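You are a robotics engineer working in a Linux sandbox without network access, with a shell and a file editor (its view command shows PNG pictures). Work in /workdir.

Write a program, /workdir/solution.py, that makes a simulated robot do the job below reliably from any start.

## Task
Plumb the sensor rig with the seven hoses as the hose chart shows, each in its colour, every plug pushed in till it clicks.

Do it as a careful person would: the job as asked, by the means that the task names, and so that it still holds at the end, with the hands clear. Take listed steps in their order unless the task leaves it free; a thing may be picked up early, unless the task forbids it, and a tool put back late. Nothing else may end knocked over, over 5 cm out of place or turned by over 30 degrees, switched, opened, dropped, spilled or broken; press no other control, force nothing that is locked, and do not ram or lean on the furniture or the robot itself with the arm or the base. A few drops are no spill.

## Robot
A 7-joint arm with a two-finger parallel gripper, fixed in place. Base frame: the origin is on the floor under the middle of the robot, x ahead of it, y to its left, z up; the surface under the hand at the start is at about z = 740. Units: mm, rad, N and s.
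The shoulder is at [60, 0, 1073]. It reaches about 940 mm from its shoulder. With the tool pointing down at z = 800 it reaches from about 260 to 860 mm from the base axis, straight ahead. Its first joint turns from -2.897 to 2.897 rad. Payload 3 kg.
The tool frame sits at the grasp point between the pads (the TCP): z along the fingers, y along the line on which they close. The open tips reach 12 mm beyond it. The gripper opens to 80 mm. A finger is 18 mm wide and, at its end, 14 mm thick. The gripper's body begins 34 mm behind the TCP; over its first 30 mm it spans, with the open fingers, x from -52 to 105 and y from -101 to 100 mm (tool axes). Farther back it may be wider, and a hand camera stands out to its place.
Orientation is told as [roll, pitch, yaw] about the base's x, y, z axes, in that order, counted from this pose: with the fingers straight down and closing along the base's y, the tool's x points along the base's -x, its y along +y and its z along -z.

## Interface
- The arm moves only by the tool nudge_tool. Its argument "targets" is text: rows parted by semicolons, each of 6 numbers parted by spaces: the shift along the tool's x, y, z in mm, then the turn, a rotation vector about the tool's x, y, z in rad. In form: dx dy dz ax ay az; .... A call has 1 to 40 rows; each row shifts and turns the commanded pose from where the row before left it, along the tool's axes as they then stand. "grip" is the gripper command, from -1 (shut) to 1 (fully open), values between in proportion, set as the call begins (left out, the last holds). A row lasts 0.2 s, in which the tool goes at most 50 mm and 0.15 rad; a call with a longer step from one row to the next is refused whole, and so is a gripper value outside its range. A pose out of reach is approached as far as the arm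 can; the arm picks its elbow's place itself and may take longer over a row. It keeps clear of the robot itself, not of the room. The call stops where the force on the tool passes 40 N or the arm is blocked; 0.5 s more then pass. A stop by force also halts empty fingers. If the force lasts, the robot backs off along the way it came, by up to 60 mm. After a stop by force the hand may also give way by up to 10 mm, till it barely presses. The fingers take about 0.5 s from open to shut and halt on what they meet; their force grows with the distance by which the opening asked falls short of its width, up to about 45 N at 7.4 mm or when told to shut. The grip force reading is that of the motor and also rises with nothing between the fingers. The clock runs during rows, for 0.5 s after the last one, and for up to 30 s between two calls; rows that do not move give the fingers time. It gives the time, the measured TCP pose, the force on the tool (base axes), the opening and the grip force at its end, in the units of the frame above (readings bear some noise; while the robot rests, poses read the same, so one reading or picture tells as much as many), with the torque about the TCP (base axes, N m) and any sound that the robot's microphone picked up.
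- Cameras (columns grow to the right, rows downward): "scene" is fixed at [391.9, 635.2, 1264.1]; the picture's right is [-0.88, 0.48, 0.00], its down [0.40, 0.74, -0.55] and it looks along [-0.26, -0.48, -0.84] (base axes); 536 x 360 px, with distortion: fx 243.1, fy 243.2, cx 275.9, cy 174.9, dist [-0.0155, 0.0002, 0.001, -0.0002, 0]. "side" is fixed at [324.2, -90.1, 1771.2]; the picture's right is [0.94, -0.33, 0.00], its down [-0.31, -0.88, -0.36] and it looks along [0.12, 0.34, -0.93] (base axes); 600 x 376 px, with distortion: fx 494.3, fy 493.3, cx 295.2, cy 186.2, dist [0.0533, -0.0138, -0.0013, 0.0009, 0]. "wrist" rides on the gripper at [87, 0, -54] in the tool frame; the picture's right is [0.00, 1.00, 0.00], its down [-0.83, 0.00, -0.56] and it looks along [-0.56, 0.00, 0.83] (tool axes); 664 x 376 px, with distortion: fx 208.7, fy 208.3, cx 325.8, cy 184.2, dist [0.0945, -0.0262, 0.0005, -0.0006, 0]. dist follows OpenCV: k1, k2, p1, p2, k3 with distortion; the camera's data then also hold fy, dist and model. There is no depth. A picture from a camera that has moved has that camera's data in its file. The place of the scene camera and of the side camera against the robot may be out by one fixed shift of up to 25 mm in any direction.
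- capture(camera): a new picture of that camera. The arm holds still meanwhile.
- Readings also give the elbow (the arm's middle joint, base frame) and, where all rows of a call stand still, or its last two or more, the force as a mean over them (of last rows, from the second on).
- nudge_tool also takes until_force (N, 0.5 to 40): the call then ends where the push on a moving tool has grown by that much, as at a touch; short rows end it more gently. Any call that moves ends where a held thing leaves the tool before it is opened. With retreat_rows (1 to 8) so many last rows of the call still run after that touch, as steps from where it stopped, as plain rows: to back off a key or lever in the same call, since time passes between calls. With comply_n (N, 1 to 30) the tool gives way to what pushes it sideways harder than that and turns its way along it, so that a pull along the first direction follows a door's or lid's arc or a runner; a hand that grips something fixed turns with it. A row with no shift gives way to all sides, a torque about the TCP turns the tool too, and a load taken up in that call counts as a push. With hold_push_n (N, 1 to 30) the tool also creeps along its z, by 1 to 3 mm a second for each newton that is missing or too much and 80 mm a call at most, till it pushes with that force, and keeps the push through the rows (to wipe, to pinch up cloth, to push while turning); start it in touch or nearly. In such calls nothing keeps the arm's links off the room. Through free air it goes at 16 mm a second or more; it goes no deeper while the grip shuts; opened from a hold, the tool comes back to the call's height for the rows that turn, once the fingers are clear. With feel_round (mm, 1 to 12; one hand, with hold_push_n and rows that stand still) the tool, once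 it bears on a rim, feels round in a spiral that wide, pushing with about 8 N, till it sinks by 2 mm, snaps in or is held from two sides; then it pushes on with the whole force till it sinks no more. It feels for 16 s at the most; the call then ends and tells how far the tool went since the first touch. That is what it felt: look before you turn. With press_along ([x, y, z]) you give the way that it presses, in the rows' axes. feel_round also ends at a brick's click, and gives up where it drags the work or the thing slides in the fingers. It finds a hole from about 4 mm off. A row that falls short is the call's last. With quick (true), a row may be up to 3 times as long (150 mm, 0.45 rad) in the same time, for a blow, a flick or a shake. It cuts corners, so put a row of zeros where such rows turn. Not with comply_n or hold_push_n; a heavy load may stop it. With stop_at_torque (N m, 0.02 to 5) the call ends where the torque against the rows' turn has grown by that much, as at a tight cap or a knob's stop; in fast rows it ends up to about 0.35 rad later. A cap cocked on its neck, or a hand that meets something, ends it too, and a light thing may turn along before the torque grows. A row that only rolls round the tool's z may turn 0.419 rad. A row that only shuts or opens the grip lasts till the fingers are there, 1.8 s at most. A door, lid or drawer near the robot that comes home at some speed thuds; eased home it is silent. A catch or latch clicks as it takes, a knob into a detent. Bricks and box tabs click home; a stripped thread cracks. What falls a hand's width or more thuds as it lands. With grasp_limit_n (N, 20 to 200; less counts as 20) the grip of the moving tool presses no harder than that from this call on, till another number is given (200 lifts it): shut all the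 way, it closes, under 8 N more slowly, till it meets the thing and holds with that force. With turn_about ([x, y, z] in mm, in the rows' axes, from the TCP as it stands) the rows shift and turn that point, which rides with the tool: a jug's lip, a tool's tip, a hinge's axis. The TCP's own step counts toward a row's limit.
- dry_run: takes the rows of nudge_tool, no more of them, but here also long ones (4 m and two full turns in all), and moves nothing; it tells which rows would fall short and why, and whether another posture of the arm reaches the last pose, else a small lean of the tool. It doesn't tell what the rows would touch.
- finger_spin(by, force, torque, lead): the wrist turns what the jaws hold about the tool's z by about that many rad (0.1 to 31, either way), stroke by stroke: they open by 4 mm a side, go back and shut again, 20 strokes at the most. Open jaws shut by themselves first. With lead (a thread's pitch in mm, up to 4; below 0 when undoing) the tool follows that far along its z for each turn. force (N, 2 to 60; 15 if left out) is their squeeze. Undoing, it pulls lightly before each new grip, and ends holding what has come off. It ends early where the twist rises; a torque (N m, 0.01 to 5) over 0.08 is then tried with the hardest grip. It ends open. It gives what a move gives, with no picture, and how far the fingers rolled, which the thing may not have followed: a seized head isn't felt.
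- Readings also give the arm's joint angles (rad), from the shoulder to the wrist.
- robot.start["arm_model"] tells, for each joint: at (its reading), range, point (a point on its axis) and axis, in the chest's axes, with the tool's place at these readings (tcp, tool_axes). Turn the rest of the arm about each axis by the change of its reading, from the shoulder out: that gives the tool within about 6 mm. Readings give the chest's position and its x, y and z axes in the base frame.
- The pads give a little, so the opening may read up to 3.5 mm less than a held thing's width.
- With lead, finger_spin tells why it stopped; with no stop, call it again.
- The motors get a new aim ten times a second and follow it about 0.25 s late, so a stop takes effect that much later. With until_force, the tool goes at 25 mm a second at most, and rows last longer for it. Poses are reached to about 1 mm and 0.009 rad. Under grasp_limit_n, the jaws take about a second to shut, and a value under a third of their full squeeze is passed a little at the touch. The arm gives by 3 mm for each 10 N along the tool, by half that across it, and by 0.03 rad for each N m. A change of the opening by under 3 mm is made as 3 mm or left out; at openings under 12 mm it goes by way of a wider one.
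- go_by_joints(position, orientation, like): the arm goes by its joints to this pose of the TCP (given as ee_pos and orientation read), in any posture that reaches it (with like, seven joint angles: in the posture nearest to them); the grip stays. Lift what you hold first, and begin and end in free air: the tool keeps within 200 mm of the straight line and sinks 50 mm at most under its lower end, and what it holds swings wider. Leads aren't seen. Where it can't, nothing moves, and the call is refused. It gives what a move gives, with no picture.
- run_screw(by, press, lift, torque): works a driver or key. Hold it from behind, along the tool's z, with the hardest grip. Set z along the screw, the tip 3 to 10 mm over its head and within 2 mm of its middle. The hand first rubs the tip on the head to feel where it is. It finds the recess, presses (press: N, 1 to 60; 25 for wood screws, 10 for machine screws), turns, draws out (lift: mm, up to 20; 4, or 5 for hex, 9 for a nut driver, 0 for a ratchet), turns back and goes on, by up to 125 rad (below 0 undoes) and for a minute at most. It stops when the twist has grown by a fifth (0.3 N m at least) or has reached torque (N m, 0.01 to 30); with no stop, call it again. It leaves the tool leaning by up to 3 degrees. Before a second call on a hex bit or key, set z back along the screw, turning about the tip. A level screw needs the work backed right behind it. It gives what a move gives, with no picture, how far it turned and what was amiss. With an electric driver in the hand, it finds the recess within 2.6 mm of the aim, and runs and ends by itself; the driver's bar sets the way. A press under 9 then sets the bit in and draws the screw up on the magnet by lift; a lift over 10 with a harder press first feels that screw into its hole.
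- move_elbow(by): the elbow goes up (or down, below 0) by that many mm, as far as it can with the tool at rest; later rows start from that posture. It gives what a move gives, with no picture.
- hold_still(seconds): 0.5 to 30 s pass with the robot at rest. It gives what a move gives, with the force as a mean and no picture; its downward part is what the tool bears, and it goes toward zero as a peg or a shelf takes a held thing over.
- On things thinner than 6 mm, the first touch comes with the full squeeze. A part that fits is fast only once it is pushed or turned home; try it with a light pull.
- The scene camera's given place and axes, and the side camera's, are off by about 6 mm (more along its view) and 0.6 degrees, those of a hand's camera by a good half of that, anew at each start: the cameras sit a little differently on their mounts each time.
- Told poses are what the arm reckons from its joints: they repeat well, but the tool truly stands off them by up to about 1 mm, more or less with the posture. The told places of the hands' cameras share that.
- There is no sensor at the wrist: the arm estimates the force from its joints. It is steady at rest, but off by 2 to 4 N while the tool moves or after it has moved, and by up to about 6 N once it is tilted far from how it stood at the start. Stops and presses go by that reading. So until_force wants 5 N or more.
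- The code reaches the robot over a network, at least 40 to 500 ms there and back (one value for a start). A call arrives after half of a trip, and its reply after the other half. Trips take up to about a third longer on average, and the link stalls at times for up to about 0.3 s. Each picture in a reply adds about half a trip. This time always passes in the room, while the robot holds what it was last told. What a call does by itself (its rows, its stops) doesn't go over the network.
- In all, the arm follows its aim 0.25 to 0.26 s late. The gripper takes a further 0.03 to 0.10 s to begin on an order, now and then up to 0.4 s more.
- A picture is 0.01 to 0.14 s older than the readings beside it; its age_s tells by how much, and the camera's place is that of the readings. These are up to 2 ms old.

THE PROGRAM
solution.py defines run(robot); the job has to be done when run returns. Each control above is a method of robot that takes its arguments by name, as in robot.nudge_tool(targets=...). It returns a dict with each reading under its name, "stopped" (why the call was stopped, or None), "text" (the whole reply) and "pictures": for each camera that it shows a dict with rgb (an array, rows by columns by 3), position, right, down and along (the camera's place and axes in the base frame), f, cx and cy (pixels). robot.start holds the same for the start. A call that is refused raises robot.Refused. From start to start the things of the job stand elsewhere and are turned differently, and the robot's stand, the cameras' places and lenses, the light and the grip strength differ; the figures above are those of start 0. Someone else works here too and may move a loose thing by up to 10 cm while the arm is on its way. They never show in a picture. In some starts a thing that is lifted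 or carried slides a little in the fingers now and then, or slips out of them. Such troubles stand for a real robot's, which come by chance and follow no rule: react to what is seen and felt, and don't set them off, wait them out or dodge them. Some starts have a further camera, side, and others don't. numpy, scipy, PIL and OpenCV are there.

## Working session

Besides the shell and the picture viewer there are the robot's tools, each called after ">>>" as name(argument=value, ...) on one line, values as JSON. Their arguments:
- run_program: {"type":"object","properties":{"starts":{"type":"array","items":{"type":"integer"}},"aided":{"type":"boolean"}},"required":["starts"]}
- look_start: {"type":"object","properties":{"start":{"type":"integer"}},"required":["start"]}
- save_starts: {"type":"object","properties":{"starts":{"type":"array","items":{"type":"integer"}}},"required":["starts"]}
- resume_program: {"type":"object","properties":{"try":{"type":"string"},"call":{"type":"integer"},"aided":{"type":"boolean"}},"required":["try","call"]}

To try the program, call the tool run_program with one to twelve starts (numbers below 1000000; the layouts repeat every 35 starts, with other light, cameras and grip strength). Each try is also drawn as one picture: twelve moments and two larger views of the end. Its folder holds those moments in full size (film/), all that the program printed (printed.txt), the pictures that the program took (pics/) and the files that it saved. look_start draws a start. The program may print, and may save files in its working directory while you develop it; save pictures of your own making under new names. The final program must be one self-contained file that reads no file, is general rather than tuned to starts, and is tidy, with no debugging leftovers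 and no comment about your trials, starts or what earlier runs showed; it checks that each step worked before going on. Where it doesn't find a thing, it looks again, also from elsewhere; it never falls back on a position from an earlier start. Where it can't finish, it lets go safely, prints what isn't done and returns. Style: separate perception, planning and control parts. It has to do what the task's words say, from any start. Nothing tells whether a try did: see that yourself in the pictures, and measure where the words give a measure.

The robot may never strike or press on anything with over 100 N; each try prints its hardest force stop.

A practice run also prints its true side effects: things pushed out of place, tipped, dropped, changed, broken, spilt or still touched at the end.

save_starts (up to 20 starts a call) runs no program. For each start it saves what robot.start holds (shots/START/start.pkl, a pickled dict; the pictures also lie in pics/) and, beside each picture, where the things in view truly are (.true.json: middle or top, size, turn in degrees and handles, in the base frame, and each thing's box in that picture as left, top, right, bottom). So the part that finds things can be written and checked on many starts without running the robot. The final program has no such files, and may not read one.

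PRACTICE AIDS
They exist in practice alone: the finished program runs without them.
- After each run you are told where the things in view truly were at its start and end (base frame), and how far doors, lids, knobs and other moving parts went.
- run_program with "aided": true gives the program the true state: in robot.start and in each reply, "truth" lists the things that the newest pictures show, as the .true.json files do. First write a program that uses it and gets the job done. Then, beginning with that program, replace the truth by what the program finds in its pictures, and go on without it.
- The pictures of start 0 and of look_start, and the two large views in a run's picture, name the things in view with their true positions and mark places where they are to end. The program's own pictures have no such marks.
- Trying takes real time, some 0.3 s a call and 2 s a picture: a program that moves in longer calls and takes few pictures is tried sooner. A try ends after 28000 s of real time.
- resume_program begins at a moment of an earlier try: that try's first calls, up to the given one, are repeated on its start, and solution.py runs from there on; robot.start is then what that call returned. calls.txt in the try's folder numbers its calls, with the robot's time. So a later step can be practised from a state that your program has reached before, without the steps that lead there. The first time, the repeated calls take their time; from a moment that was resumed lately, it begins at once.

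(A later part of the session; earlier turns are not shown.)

>>> run_program(starts=[52517,105019,157523,210024,262525,315026,367527,420029,472530,525032,577533,630008])

```text
start 52517: the program ran to its end; ended at 1289 s after 771 calls; force stops 1, the hardest at 40 N; side effects: none; picture: runs/039_start52517/film.png
truly, at the start (base frame, mm): red hose middle [204.0, 454.0, 751.0]; red hose plug middle [259.0, 378.0, 754.0], turned 47.0 degrees; red hose plug middle [285.0, 406.0, 754.0], turned -133.0 degrees; white hose middle [759.0, 54.0, 751.0]; white hose plug middle [692.0, 120.0, 754.0], turned -146.0 degrees; white hose plug middle [724.0, 141.0, 754.0], turned 33.0 degrees; white hose middle [684.0, 5.0, 751.0]; white hose plug middle [617.0, 71.0, 754.0], turned -146.0 degrees; white hose plug middle [649.0, 92.0, 754.0], turned 33.0 degrees; white hose middle [609.0, -45.0, 751.0]; white hose plug middle [542.0, 22.0, 754.0], turned -146.0 degrees; white hose plug middle [574.0, 42.0, 754.0], turned 33.0 degrees; yellow hose middle [155.0, 401.0, 751.0]; yellow hose plug middle [210.0, 325.0, 754.0], turned -131.0 degrees; yellow hose plug middle [236.0, 353.0, 754.0], turned -132.0 degrees; green hose middle [303.0, 559.0, 751.0]
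truly, at the end (base frame, mm): red hose middle [509.0, 295.0, 835.0]; red hose plug middle [425.0, 358.0, 806.0], turned -157.0 degrees; red hose plug middle [573.0, 205.0, 797.0], turned 150.0 degrees; white hose middle [614.0, 313.0, 819.0]; white hose plug middle [601.0, 288.0, 809.0], turned 175.0 degrees; white hose plug middle [558.0, 332.0, 811.0], turned 120.0 degrees; white hose middle [537.0, 276.0, 816.0]; white hose plug middle [635.0, 254.0, 810.0], turned -174.0 degrees; white hose plug middle [430.0, 308.0, 806.0], turned 113.0 degrees; white hose middle [469.0, 410.0, 878.0]; white hose plug middle [524.0, 365.0, 810.0], turned -31.0 degrees; white hose plug middle [473.0, 415.0, 820.0], turned -71.0 degrees; yellow hose middle [454.0, 253.0, 816.0]; yellow hose plug middle [492.0, 203.0, 795.0], turned -18.0 degrees; yellow hose plug middle [479.0, 304.0, 806.0], turned -116.0 degrees; green hose middle [447.0, 239.0, 841.0]

start 105019: the program ran to its end; ended at 1250 s after 744 calls; force stops 0; side effects: none; picture: runs/039_start105019/film.png
truly, at the start (base frame, mm): red hose middle [232.0, 492.0, 751.0]; red hose plug middle [277.0, 409.0, 754.0], turned 40.0 degrees; red hose plug middle [306.0, 434.0, 754.0], turned -139.0 degrees; white hose middle [807.0, 100.0, 751.0]; white hose plug middle [730.0, 153.0, 754.0], turned -135.0 degrees; white hose plug middle [757.0, 180.0, 754.0], turned 44.0 degrees; white hose middle [743.0, 38.0, 751.0]; white hose plug middle [665.0, 91.0, 754.0], turned -135.0 degrees; white hose plug middle [692.0, 117.0, 754.0], turned 44.0 degrees; white hose middle [678.0, -24.0, 751.0]; white hose plug middle [600.0, 29.0, 754.0], turned -135.0 degrees; white hose plug middle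 [628.0, 55.0, 754.0], turned 44.0 degrees; yellow hose middle [177.0, 445.0, 751.0]; yellow hose plug middle [223.0, 363.0, 754.0], turned -138.0 degrees; yellow hose plug middle [251.0, 387.0, 754.0], turned -138.0 degrees; green hose middle [342.0, 585.0, 751.0]
truly, at the end (base frame, mm): red hose middle [555.0, 283.0, 839.0]; red hose plug middle [649.0, 218.0, 796.0], turned 75.0 degrees; red hose plug middle [513.0, 381.0, 806.0], turned -168.0 degrees; white hose middle [703.0, 332.0, 824.0]; white hose plug middle [684.0, 299.0, 809.0], turned -169.0 degrees; white hose plug middle [644.0, 346.0, 809.0], turned 121.0 degrees; white hose middle [615.0, 288.0, 817.0]; white hose plug middle [715.0, 262.0, 810.0], turned -178.0 degrees; white hose plug middle [514.0, 331.0, 806.0], turned 104.0 degrees; white hose middle [582.0, 447.0, 872.0]; white hose plug middle [612.0, 381.0, 809.0], turned -60.0 degrees; white hose plug middle [565.0, 435.0, 819.0], turned -83.0 degrees; yellow hose middle [529.0, 272.0, 815.0]; yellow hose plug middle [569.0, 222.0, 797.0], turned -8.0 degrees; yellow hose plug middle [563.0, 324.0, 806.0], turned -132.0 degrees; green hose middle [527.0, 260.0, 847.0]

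start 157523: the program ran to its end; ended at 1337 s after 820 calls; force stops 0; side effects: none; picture: runs/039_start157523/film.png
truly, at the start (base frame, mm): red hose middle [268.0, 387.0, 751.0]; red hose plug middle [316.0, 306.0, 754.0], turned 42.0 degrees; red hose plug middle [344.0, 332.0, 754.0], turned -137.0 degrees; white hose middle [835.0, -12.0, 751.0]; white hose plug middle [754.0, 36.0, 754.0], turned -132.0 degrees; white hose plug middle [780.0, 64.0, 754.0], turned 47.0 degrees; white hose middle [774.0, -79.0, 751.0]; white hose plug middle [693.0, -31.0, 754.0], turned -132.0 degrees; white hose plug middle [719.0, -3.0, 754.0], turned 47.0 degrees; white hose middle [713.0, -145.0, 751.0]; white hose plug middle [633.0, -97.0, 754.0], turned -132.0 degrees; white hose plug middle [658.0, -69.0, 754.0], turned 47.0 degrees; yellow hose middle [215.0, 338.0, 751.0]; yellow hose plug middle [263.0, 258.0, 754.0], turned -136.0 degrees; yellow hose plug middle [291.0, 283.0, 754.0], turned -136.0 degrees; green hose middle [375.0, 484.0, 751.0]
truly, at the end (base frame, mm): red hose middle [568.0, 168.0, 836.0]; red hose plug middle [493.0, 244.0, 806.0], turned -167.0 degrees; red hose plug middle [617.0, 71.0, 795.0], turned 144.0 degrees; white hose middle [678.0, 186.0, 825.0]; white hose plug middle [657.0, 149.0, 810.0], turned -172.0 degrees; white hose plug middle [620.0, 199.0, 810.0], turned 112.0 degrees; white hose middle [585.0, 147.0, 817.0]; white hose plug middle [686.0, 111.0, 809.0], turned 173.0 degrees; white hose plug middle [490.0, 194.0, 806.0], turned 104.0 degrees; white hose middle [549.0, 296.0, 877.0]; white hose plug middle [592.0, 237.0, 809.0], turned -42.0 degrees; white hose plug middle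 [549.0, 294.0, 820.0], turned -80.0 degrees; yellow hose middle [583.0, 127.0, 841.0]; yellow hose plug middle [538.0, 80.0, 799.0], turned -33.0 degrees; yellow hose plug middle [539.0, 182.0, 805.0], turned -12.0 degrees; green hose middle [499.0, 122.0, 837.0]

start 210024: the program ran to its end; ended at 1355 s after 766 calls; force stops 0; side effects: none; picture: runs/039_start210024/film.png
truly, at the start (base frame, mm): red hose middle [461.0, 121.0, 751.0]; red hose plug middle [447.0, 28.0, 754.0], turned 2.0 degrees; red hose plug middle [485.0, 30.0, 754.0], turned -177.0 degrees; white hose middle [608.0, -526.0, 751.0]; white hose plug middle [586.0, -435.0, 754.0], turned -178.0 degrees; white hose plug middle [624.0, -433.0, 754.0], turned 1.0 degrees; white hose middle [518.0, -529.0, 751.0]; white hose plug middle [496.0, -437.0, 754.0], turned -178.0 degrees; white hose plug middle [534.0, -436.0, 754.0], turned 1.0 degrees; white hose middle [428.0, -531.0, 751.0]; white hose plug middle [406.0, -440.0, 754.0], turned -178.0 degrees; white hose plug middle [444.0, -439.0, 754.0], turned 1.0 degrees; yellow hose middle [389.0, 117.0, 751.0]; yellow hose plug middle [375.0, 24.0, 754.0], turned -175.0 degrees; yellow hose plug middle [413.0, 26.0, 754.0], turned -176.0 degrees; green hose middle [605.0, 128.0, 751.0]
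truly, at the end (base frame, mm): red hose middle [491.0, -208.0, 828.0]; red hose plug middle [509.0, -102.0, 806.0], turned 91.0 degrees; red hose plug middle [490.0, -314.0, 795.0], turned 124.0 degrees; white hose middle [615.0, -278.0, 840.0]; white hose plug middle [571.0, -280.0, 810.0], turned 140.0 degrees; white hose plug middle [576.0, -219.0, 809.0], turned 72.0 degrees; white hose middle [505.0, -244.0, 821.0]; white hose plug middle [568.0, -328.0, 809.0], turned 166.0 degrees; white hose plug middle [475.0, -137.0, 805.0], turned 56.0 degrees; white hose middle [587.0, -97.0, 877.0]; white hose plug middle [580.0, -170.0, 810.0], turned -83.0 degrees; white hose plug middle [584.0, -100.0, 820.0], turned -121.0 degrees; yellow hose middle [500.0, -243.0, 823.0]; yellow hose plug middle [436.0, -254.0, 795.0], turned -65.0 degrees; yellow hose plug middle [504.0, -177.0, 806.0], turned -59.0 degrees; green hose middle [434.0, -196.0, 839.0]

start 262525: the program ran to its end; ended at 1237 s after 768 calls; force stops 0; side effects: none; picture: runs/039_start262525/film.png
truly, at the start (base frame, mm): red hose middle [419.0, 118.0, 751.0]; red hose plug middle [404.0, 26.0, 754.0], turned 2.0 degrees; red hose plug middle [442.0, 27.0, 754.0], turned -177.0 degrees; white hose middle [529.0, -534.0, 751.0]; white hose plug middle [511.0, -442.0, 754.0], turned -180.0 degrees; white hose plug middle [549.0, -442.0, 754.0], turned -1.0 degrees; white hose middle [439.0, -533.0, 751.0]; white hose plug middle [421.0, -441.0, 754.0], turned -180.0 degrees; white hose plug middle [459.0, -441.0, 754.0], turned -1.0 degrees; white hose middle [349.0, -532.0, 751.0]; white hose plug middle [331.0, -440.0, 754.0], turned -180.0 degrees; white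 hose plug middle [369.0, -440.0, 754.0], turned -1.0 degrees; yellow hose middle [347.0, 115.0, 751.0]; yellow hose plug middle [332.0, 23.0, 754.0], turned -176.0 degrees; yellow hose plug middle [370.0, 24.0, 754.0], turned -176.0 degrees; green hose middle [563.0, 124.0, 751.0]
truly, at the end (base frame, mm): red hose middle [514.0, -228.0, 822.0]; red hose plug middle [509.0, -121.0, 806.0], turned 111.0 degrees; red hose plug middle [521.0, -333.0, 795.0], turned 122.0 degrees; white hose middle [628.0, -275.0, 819.0]; white hose plug middle [597.0, -288.0, 809.0], turned 146.0 degrees; white hose plug middle [593.0, -227.0, 809.0], turned 81.0 degrees; white hose middle [537.0, -248.0, 812.0]; white hose plug middle [601.0, -336.0, 810.0], turned 133.0 degrees; white hose plug middle [480.0, -161.0, 805.0], turned 61.0 degrees; white hose middle [613.0, -110.0, 871.0]; white hose plug middle [589.0, -179.0, 809.0], turned -71.0 degrees; white hose plug middle [583.0, -108.0, 820.0], turned -120.0 degrees; yellow hose middle [522.0, -262.0, 823.0]; yellow hose plug middle [460.0, -282.0, 795.0], turned -48.0 degrees; yellow hose plug middle [515.0, -197.0, 805.0], turned -66.0 degrees; green hose middle [447.0, -226.0, 838.0]

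start 315026: the program ran to its end; ended at 1349 s after 790 calls; force stops 0; side effects: none; picture: runs/039_start315026/film.png
truly, at the start (base frame, mm): red hose middle [233.0, 501.0, 751.0]; red hose plug middle [274.0, 417.0, 754.0], turned 38.0 degrees; red hose plug middle [304.0, 440.0, 754.0], turned -142.0 degrees; white hose middle [795.0, 94.0, 751.0]; white hose plug middle [719.0, 149.0, 754.0], turned -137.0 degrees; white hose plug middle [747.0, 175.0, 754.0], turned 42.0 degrees; white hose middle [728.0, 33.0, 751.0]; white hose plug middle [652.0, 89.0, 754.0], turned -137.0 degrees; white hose plug middle [680.0, 114.0, 754.0], turned 42.0 degrees; white hose middle [662.0, -27.0, 751.0]; white hose plug middle [586.0, 28.0, 754.0], turned -137.0 degrees; white hose plug middle [614.0, 54.0, 754.0], turned 42.0 degrees; yellow hose middle [176.0, 456.0, 751.0]; yellow hose plug middle [218.0, 372.0, 754.0], turned -140.0 degrees; yellow hose plug middle [248.0, 396.0, 754.0], turned -141.0 degrees; green hose middle [346.0, 589.0, 751.0]
truly, at the end (base frame, mm): red hose middle [531.0, 292.0, 833.0]; red hose plug middle [447.0, 347.0, 805.0], turned 159.0 degrees; red hose plug middle [626.0, 234.0, 796.0], turned 170.0 degrees; white hose middle [640.0, 365.0, 830.0]; white hose plug middle [634.0, 322.0, 810.0], turned -170.0 degrees; white hose plug middle [581.0, 354.0, 809.0], turned 139.0 degrees; white hose middle [572.0, 274.0, 817.0]; white hose plug middle [675.0, 297.0, 809.0], turned -168.0 degrees; white hose plug middle [463.0, 300.0, 805.0], turned 99.0 degrees; white hose middle [463.0, 386.0, 856.0]; white hose plug middle [480.0, 415.0, 820.0], turned 3.0 degrees; white hose plug middle [540.0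, 379.0, 810.0], turned -132.0 degrees; yellow hose middle [572.0, 271.0, 839.0]; yellow hose plug middle [549.0, 213.0, 795.0], turned -10.0 degrees; yellow hose plug middle [512.0, 308.0, 806.0], turned 2.0 degrees; green hose middle [499.0, 238.0, 837.0]

start 367527: the program ran to its end; ended at 1441 s after 780 calls; force stops 0; side effects: none; picture: runs/039_start367527/film.png
truly, at the start (base frame, mm): red hose middle [272.0, 407.0, 751.0]; red hose plug middle [327.0, 330.0, 754.0], turned 47.0 degrees; red hose plug middle [353.0, 359.0, 754.0], turned -132.0 degrees; white hose middle [830.0, -20.0, 751.0]; white hose plug middle [757.0, 39.0, 754.0], turned -140.0 degrees; white hose plug middle [787.0, 63.0, 754.0], turned 39.0 degrees; white hose middle [760.0, -77.0, 751.0]; white hose plug middle [687.0, -18.0, 754.0], turned -140.0 degrees; white hose plug middle [717.0, 6.0, 754.0], turned 39.0 degrees; white hose middle [691.0, -134.0, 751.0]; white hose plug middle [618.0, -75.0, 754.0], turned -140.0 degrees; white hose plug middle [647.0, -51.0, 754.0], turned 39.0 degrees; yellow hose middle [223.0, 353.0, 751.0]; yellow hose plug middle [279.0, 277.0, 754.0], turned -131.0 degrees; yellow hose plug middle [304.0, 305.0, 754.0], turned -131.0 degrees; green hose middle [369.0, 512.0, 751.0]
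truly, at the end (base frame, mm): red hose middle [551.0, 170.0, 824.0]; red hose plug middle [481.0, 248.0, 805.0], turned 135.0 degrees; red hose plug middle [624.0, 91.0, 795.0], turned 176.0 degrees; white hose middle [669.0, 203.0, 819.0]; white hose plug middle [655.0, 173.0, 811.0], turned 169.0 degrees; white hose plug middle [612.0, 219.0, 811.0], turned 123.0 degrees; white hose middle [583.0, 163.0, 809.0]; white hose plug middle [688.0, 139.0, 809.0], turned 174.0 degrees; white hose plug middle [484.0, 198.0, 807.0], turned 102.0 degrees; white hose middle [558.0, 322.0, 876.0]; white hose plug middle [579.0, 254.0, 810.0], turned -30.0 degrees; white hose plug middle [530.0, 305.0, 820.0], turned -97.0 degrees; yellow hose middle [579.0, 136.0, 844.0]; yellow hose plug middle [543.0, 91.0, 798.0], turned -32.0 degrees; yellow hose plug middle [533.0, 192.0, 805.0], turned -16.0 degrees; green hose middle [507.0, 131.0, 839.0]

start 420029: the program ran to its end; ended at 1786 s after 939 calls; force stops 1, the hardest at 40 N; side effects: none; picture: runs/039_start420029/film.png
truly, at the start (base frame, mm): red hose middle [641.0, 198.0, 751.0]; red hose plug middle [609.0, 110.0, 754.0], turned -9.0 degrees; red hose plug middle [647.0, 104.0, 754.0], turned 172.0 degrees; white hose middle [729.0, -503.0, 751.0]; white hose plug middle [711.0, -411.0, 754.0], turned -179.0 degrees; white hose plug middle [749.0, -411.0, 754.0], turned -1.0 degrees; white hose middle [639.0, -503.0, 751.0]; white hose plug middle [621.0, -411.0, 754.0], turned -179.0 degrees; white hose plug middle [659.0, -411.0, 754.0], turned -1.0 degrees; white hose middle [549.0, -503.0, 751.0]; white hose plug middle [531.0, -410.0, 754.0], turned -179.0 degrees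; white hose plug middle [569.0, -411.0, 754.0], turned -1.0 degrees; yellow hose middle [570.0, 208.0, 751.0]; yellow hose plug middle [538.0, 120.0, 754.0], turned 173.0 degrees; yellow hose plug middle [575.0, 114.0, 754.0], turned 173.0 degrees; green hose middle [784.0, 176.0, 751.0]
truly, at the end (base frame, mm): red hose middle [703.0, -179.0, 829.0]; red hose plug middle [722.0, -76.0, 806.0], turned 127.0 degrees; red hose plug middle [656.0, -279.0, 797.0], turned 95.0 degrees; white hose middle [834.0, -142.0, 839.0]; white hose plug middle [796.0, -91.0, 819.0], turned -124.0 degrees; white hose plug middle [775.0, -159.0, 809.0], turned 107.0 degrees; white hose middle [780.0, -277.0, 851.0]; white hose plug middle [743.0, -264.0, 809.0], turned 145.0 degrees; white hose plug middle [761.0, -205.0, 811.0], turned 60.0 degrees; white hose middle [702.0, -208.0, 810.0]; white hose plug middle [729.0, -310.0, 809.0], turned 43.0 degrees; white hose plug middle [680.0, -103.0, 806.0], turned 48.0 degrees; yellow hose middle [652.0, -223.0, 822.0]; yellow hose plug middle [700.0, -148.0, 806.0], turned 150.0 degrees; yellow hose plug middle [616.0, -208.0, 796.0], turned -87.0 degrees; green hose middle [624.0, -152.0, 834.0]

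start 472530: the program ran to its end; ended at 1394 s after 800 calls; force stops 0; side effects: none; picture: runs/039_start472530/film.png
truly, at the start (base frame, mm): red hose middle [277.0, 403.0, 751.0]; red hose plug middle [323.0, 321.0, 754.0], turned 40.0 degrees; red hose plug middle [352.0, 346.0, 754.0], turned -139.0 degrees; white hose middle [843.0, -17.0, 751.0]; white hose plug middle [768.0, 39.0, 754.0], turned -138.0 degrees; white hose plug middle [797.0, 65.0, 754.0], turned 41.0 degrees; white hose middle [776.0, -77.0, 751.0]; white hose plug middle [701.0, -20.0, 754.0], turned -138.0 degrees; white hose plug middle [729.0, 5.0, 754.0], turned 41.0 degrees; white hose middle [709.0, -136.0, 751.0]; white hose plug middle [633.0, -80.0, 754.0], turned -138.0 degrees; white hose plug middle [662.0, -55.0, 754.0], turned 41.0 degrees; yellow hose middle [223.0, 356.0, 751.0]; yellow hose plug middle [269.0, 274.0, 754.0], turned -137.0 degrees; yellow hose plug middle [298.0, 299.0, 754.0], turned -138.0 degrees; green hose middle [386.0, 497.0, 751.0]
truly, at the end (base frame, mm): red hose middle [565.0, 172.0, 822.0]; red hose plug middle [487.0, 246.0, 805.0], turned 151.0 degrees; red hose plug middle [643.0, 101.0, 796.0], turned 177.0 degrees; white hose middle [691.0, 218.0, 843.0]; white hose plug middle [666.0, 186.0, 810.0], turned -169.0 degrees; white hose plug middle [621.0, 228.0, 810.0], turned 130.0 degrees; white hose middle [596.0, 172.0, 815.0]; white hose plug middle [702.0, 154.0, 810.0], turned 164.0 degrees; white hose plug middle [494.0, 197.0, 805.0], turned 111.0 degrees; white hose middle [561.0, 324.0, 875.0]; white hose plug middle [585.0, 259.0, 809.0], turned -32.0 degrees; white hose plug middle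 [532.0, 307.0, 819.0], turned -101.0 degrees; yellow hose middle [595.0, 151.0, 827.0]; yellow hose plug middle [563.0, 96.0, 796.0], turned -22.0 degrees; yellow hose plug middle [544.0, 195.0, 805.0], turned -6.0 degrees; green hose middle [517.0, 127.0, 840.0]

start 525032: the program ran to its end; ended at 1393 s after 844 calls; force stops 0; side effects: none; picture: runs/039_start525032/film.png
truly, at the start (base frame, mm): red hose middle [296.0, 488.0, 751.0]; red hose plug middle [352.0, 413.0, 754.0], turned 48.0 degrees; red hose plug middle [377.0, 441.0, 754.0], turned -132.0 degrees; white hose middle [878.0, 104.0, 751.0]; white hose plug middle [801.0, 158.0, 754.0], turned -136.0 degrees; white hose plug middle [829.0, 184.0, 754.0], turned 43.0 degrees; white hose middle [812.0, 42.0, 751.0]; white hose plug middle [735.0, 97.0, 754.0], turned -136.0 degrees; white hose plug middle [763.0, 123.0, 754.0], turned 43.0 degrees; white hose middle [746.0, -19.0, 751.0]; white hose plug middle [669.0, 36.0, 754.0], turned -136.0 degrees; white hose plug middle [697.0, 62.0, 754.0], turned 43.0 degrees; yellow hose middle [248.0, 434.0, 751.0]; yellow hose plug middle [304.0, 359.0, 754.0], turned -130.0 degrees; yellow hose plug middle [329.0, 387.0, 754.0], turned -130.0 degrees; green hose middle [392.0, 595.0, 751.0]
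truly, at the end (base frame, mm): red hose middle [584.0, 292.0, 829.0]; red hose plug middle [503.0, 359.0, 805.0], turned 146.0 degrees; red hose plug middle [653.0, 208.0, 795.0], turned 168.0 degrees; white hose middle [528.0, 388.0, 854.0]; white hose plug middle [551.0, 417.0, 820.0], turned -1.0 degrees; white hose plug middle [601.0, 368.0, 809.0], turned -144.0 degrees; white hose middle [706.0, 310.0, 859.0]; white hose plug middle [680.0, 291.0, 809.0], turned -160.0 degrees; white hose plug middle [636.0, 335.0, 809.0], turned 118.0 degrees; white hose middle [608.0, 282.0, 813.0]; white hose plug middle [715.0, 258.0, 809.0], turned 106.0 degrees; white hose plug middle [509.0, 309.0, 806.0], turned 115.0 degrees; yellow hose middle [587.0, 245.0, 875.0]; yellow hose plug middle [573.0, 205.0, 795.0], turned -64.0 degrees; yellow hose plug middle [558.0, 305.0, 806.0], turned 4.0 degrees; green hose middle [526.0, 239.0, 840.0]

start 577533: the program ran to its end; ended at 1464 s after 799 calls; force stops 0; side effects: none; picture: runs/039_start577533/film.png
truly, at the start (base frame, mm): red hose middle [190.0, 471.0, 751.0]; red hose plug middle [235.0, 389.0, 754.0], turned 40.0 degrees; red hose plug middle [264.0, 413.0, 754.0], turned -139.0 degrees; white hose middle [750.0, 87.0, 751.0]; white hose plug middle [668.0, 134.0, 754.0], turned -131.0 degrees; white hose plug middle [693.0, 163.0, 754.0], turned 48.0 degrees; white hose middle [690.0, 20.0, 751.0]; white hose plug middle [608.0, 66.0, 754.0], turned -131.0 degrees; white hose plug middle [634.0, 95.0, 754.0], turned 48.0 degrees; white hose middle [631.0, -48.0, 751.0]; white hose plug middle [549.0, -1.0, 754.0], turned -131.0 degrees; white hose plug middle [574.0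, 28.0, 754.0], turned 48.0 degrees; yellow hose middle [135.0, 423.0, 751.0]; yellow hose plug middle [180.0, 342.0, 754.0], turned -138.0 degrees; yellow hose plug middle [209.0, 367.0, 754.0], turned -138.0 degrees; green hose middle [299.0, 564.0, 751.0]
truly, at the end (base frame, mm): red hose middle [466.0, 234.0, 832.0]; red hose plug middle [395.0, 316.0, 806.0], turned 150.0 degrees; red hose plug middle [552.0, 171.0, 796.0], turned 176.0 degrees; white hose middle [587.0, 295.0, 823.0]; white hose plug middle [575.0, 256.0, 809.0], turned -167.0 degrees; white hose plug middle [529.0, 297.0, 809.0], turned 132.0 degrees; white hose middle [510.0, 240.0, 817.0]; white hose plug middle [611.0, 225.0, 810.0], turned 169.0 degrees; white hose plug middle [403.0, 266.0, 805.0], turned 112.0 degrees; white hose middle [418.0, 348.0, 862.0]; white hose plug middle [440.0, 376.0, 820.0], turned -7.0 degrees; white hose plug middle [493.0, 329.0, 810.0], turned -122.0 degrees; yellow hose middle [418.0, 211.0, 828.0]; yellow hose plug middle [471.0, 165.0, 796.0], turned 1.0 degrees; yellow hose plug middle [452.0, 265.0, 805.0], turned -123.0 degrees; green hose middle [427.0, 200.0, 845.0]

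start 630008: the program ran to its end; ended at 1294 s after 752 calls; force stops 0; side effects: none; picture: runs/039_start630008/film.png
truly, at the start (base frame, mm): red hose middle [287.0, 479.0, 751.0]; red hose plug middle [318.0, 390.0, 754.0], turned 31.0 degrees; red hose plug middle [351.0, 410.0, 754.0], turned -149.0 degrees; white hose middle [836.0, 55.0, 751.0]; white hose plug middle [757.0, 105.0, 754.0], turned -133.0 degrees; white hose plug middle [783.0, 133.0, 754.0], turned 46.0 degrees; white hose middle [774.0, -10.0, 751.0]; white hose plug middle [694.0, 40.0, 754.0], turned -133.0 degrees; white hose plug middle [721.0, 68.0, 754.0], turned 46.0 degrees; white hose middle [711.0, -75.0, 751.0]; white hose plug middle [632.0, -25.0, 754.0], turned -133.0 degrees; white hose plug middle [658.0, 3.0, 754.0], turned 46.0 degrees; yellow hose middle [225.0, 441.0, 751.0]; yellow hose plug middle [257.0, 353.0, 754.0], turned -147.0 degrees; yellow hose plug middle [289.0, 373.0, 754.0], turned -148.0 degrees; green hose middle [411.0, 553.0, 751.0]
truly, at the end (base frame, mm): red hose middle [569.0, 229.0, 830.0]; red hose plug middle [511.0, 322.0, 806.0], turned 138.0 degrees; red hose plug middle [640.0, 152.0, 797.0], turned 159.0 degrees; white hose middle [705.0, 253.0, 856.0]; white hose plug middle [678.0, 232.0, 809.0], turned -162.0 degrees; white hose plug middle [639.0, 280.0, 811.0], turned 120.0 degrees; white hose middle [613.0, 230.0, 817.0]; white hose plug middle [707.0, 194.0, 810.0], turned 97.0 degrees; white hose plug middle [510.0, 272.0, 807.0], turned 126.0 degrees; white hose middle [599.0, 389.0, 872.0]; white hose plug middle [610.0, 319.0, 809.0], turned -39.0 degrees; white hose plug middle [566.0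, 374.0, 819.0], turned -108.0 degrees; yellow hose middle [522.0, 211.0, 821.0]; yellow hose plug middle [560.0, 161.0, 795.0], turned -35.0 degrees; yellow hose plug middle [558.0, 262.0, 805.0], turned -131.0 degrees; green hose middle [518.0, 199.0, 842.0]
```

```bash
cd /workdir; for d in runs/039_*; do echo "== $d"; cat $d/printed.txt; echo "snap: $(grep -c -i snap $d/calls.txt) pop: $(grep -c -i 'pop' $d/calls.txt) thud: $(grep -c -i thud $d/calls.txt)"; done; head -20 runs/039_start52517/calls.txt | cut -c1-250; ls runs/039_start52517 runs/039_start52517/film; ls runs/039_start52517/pics | tail -8
```

```text
== runs/039_start105019
snap: 0 pop: 0 thud: 0
== runs/039_start157523
snap: 0 pop: 0 thud: 0
== runs/039_start210024
snap: 0 pop: 0 thud: 0
== runs/039_start262525
snap: 0 pop: 0 thud: 0
== runs/039_start315026
snap: 0 pop: 0 thud: 0
== runs/039_start367527
snap: 0 pop: 0 thud: 0
== runs/039_start420029
snap: 0 pop: 0 thud: 0
== runs/039_start472530
snap: 0 pop: 0 thud: 0
== runs/039_start525032
snap: 0 pop: 0 thud: 0
== runs/039_start52517
snap: 0 pop: 0 thud: 0
== runs/039_start577533
snap: 0 pop: 0 thud: 0
== runs/039_start630008
snap: 0 pop: 0 thud: 0
1 1.9 s nudge_tool
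2 2.0 s dry_run
3 3.8 s nudge_tool
4 3.9 s capture
5 4.0 s dry_run
6 6.9 s nudge_tool
7 7.0 s capture
8 7.1 s dry_run
9 9.9 s nudge_tool
10 10.0 s capture
11 10.2 s dry_run
12 12.2 s nudge_tool
13 12.3 s capture
14 15.8 s dry_run
15 18.4 s nudge_tool
16 18.5 s capture
17 18.6 s dry_run
18 19.8 s nudge_tool
19 19.9 s capture
20 20.1 s dry_run
runs/039_start52517:
calls.txt
film
film.png
pics
printed.txt
solution.py

runs/039_start52517/film:
00_0s.png
01_59s.png
02_101s.png
03_144s.png
04_202s.png
05_282s.png
06_452s.png
07_625s.png
08_821s.png
09_968s.png
10_1132s.png
11_1289s.png
796_wrist.json
796_wrist.png
820_wrist.json
820_wrist.png
823_wrist.json
823_wrist.png
826_wrist.json
826_wrist.png
```

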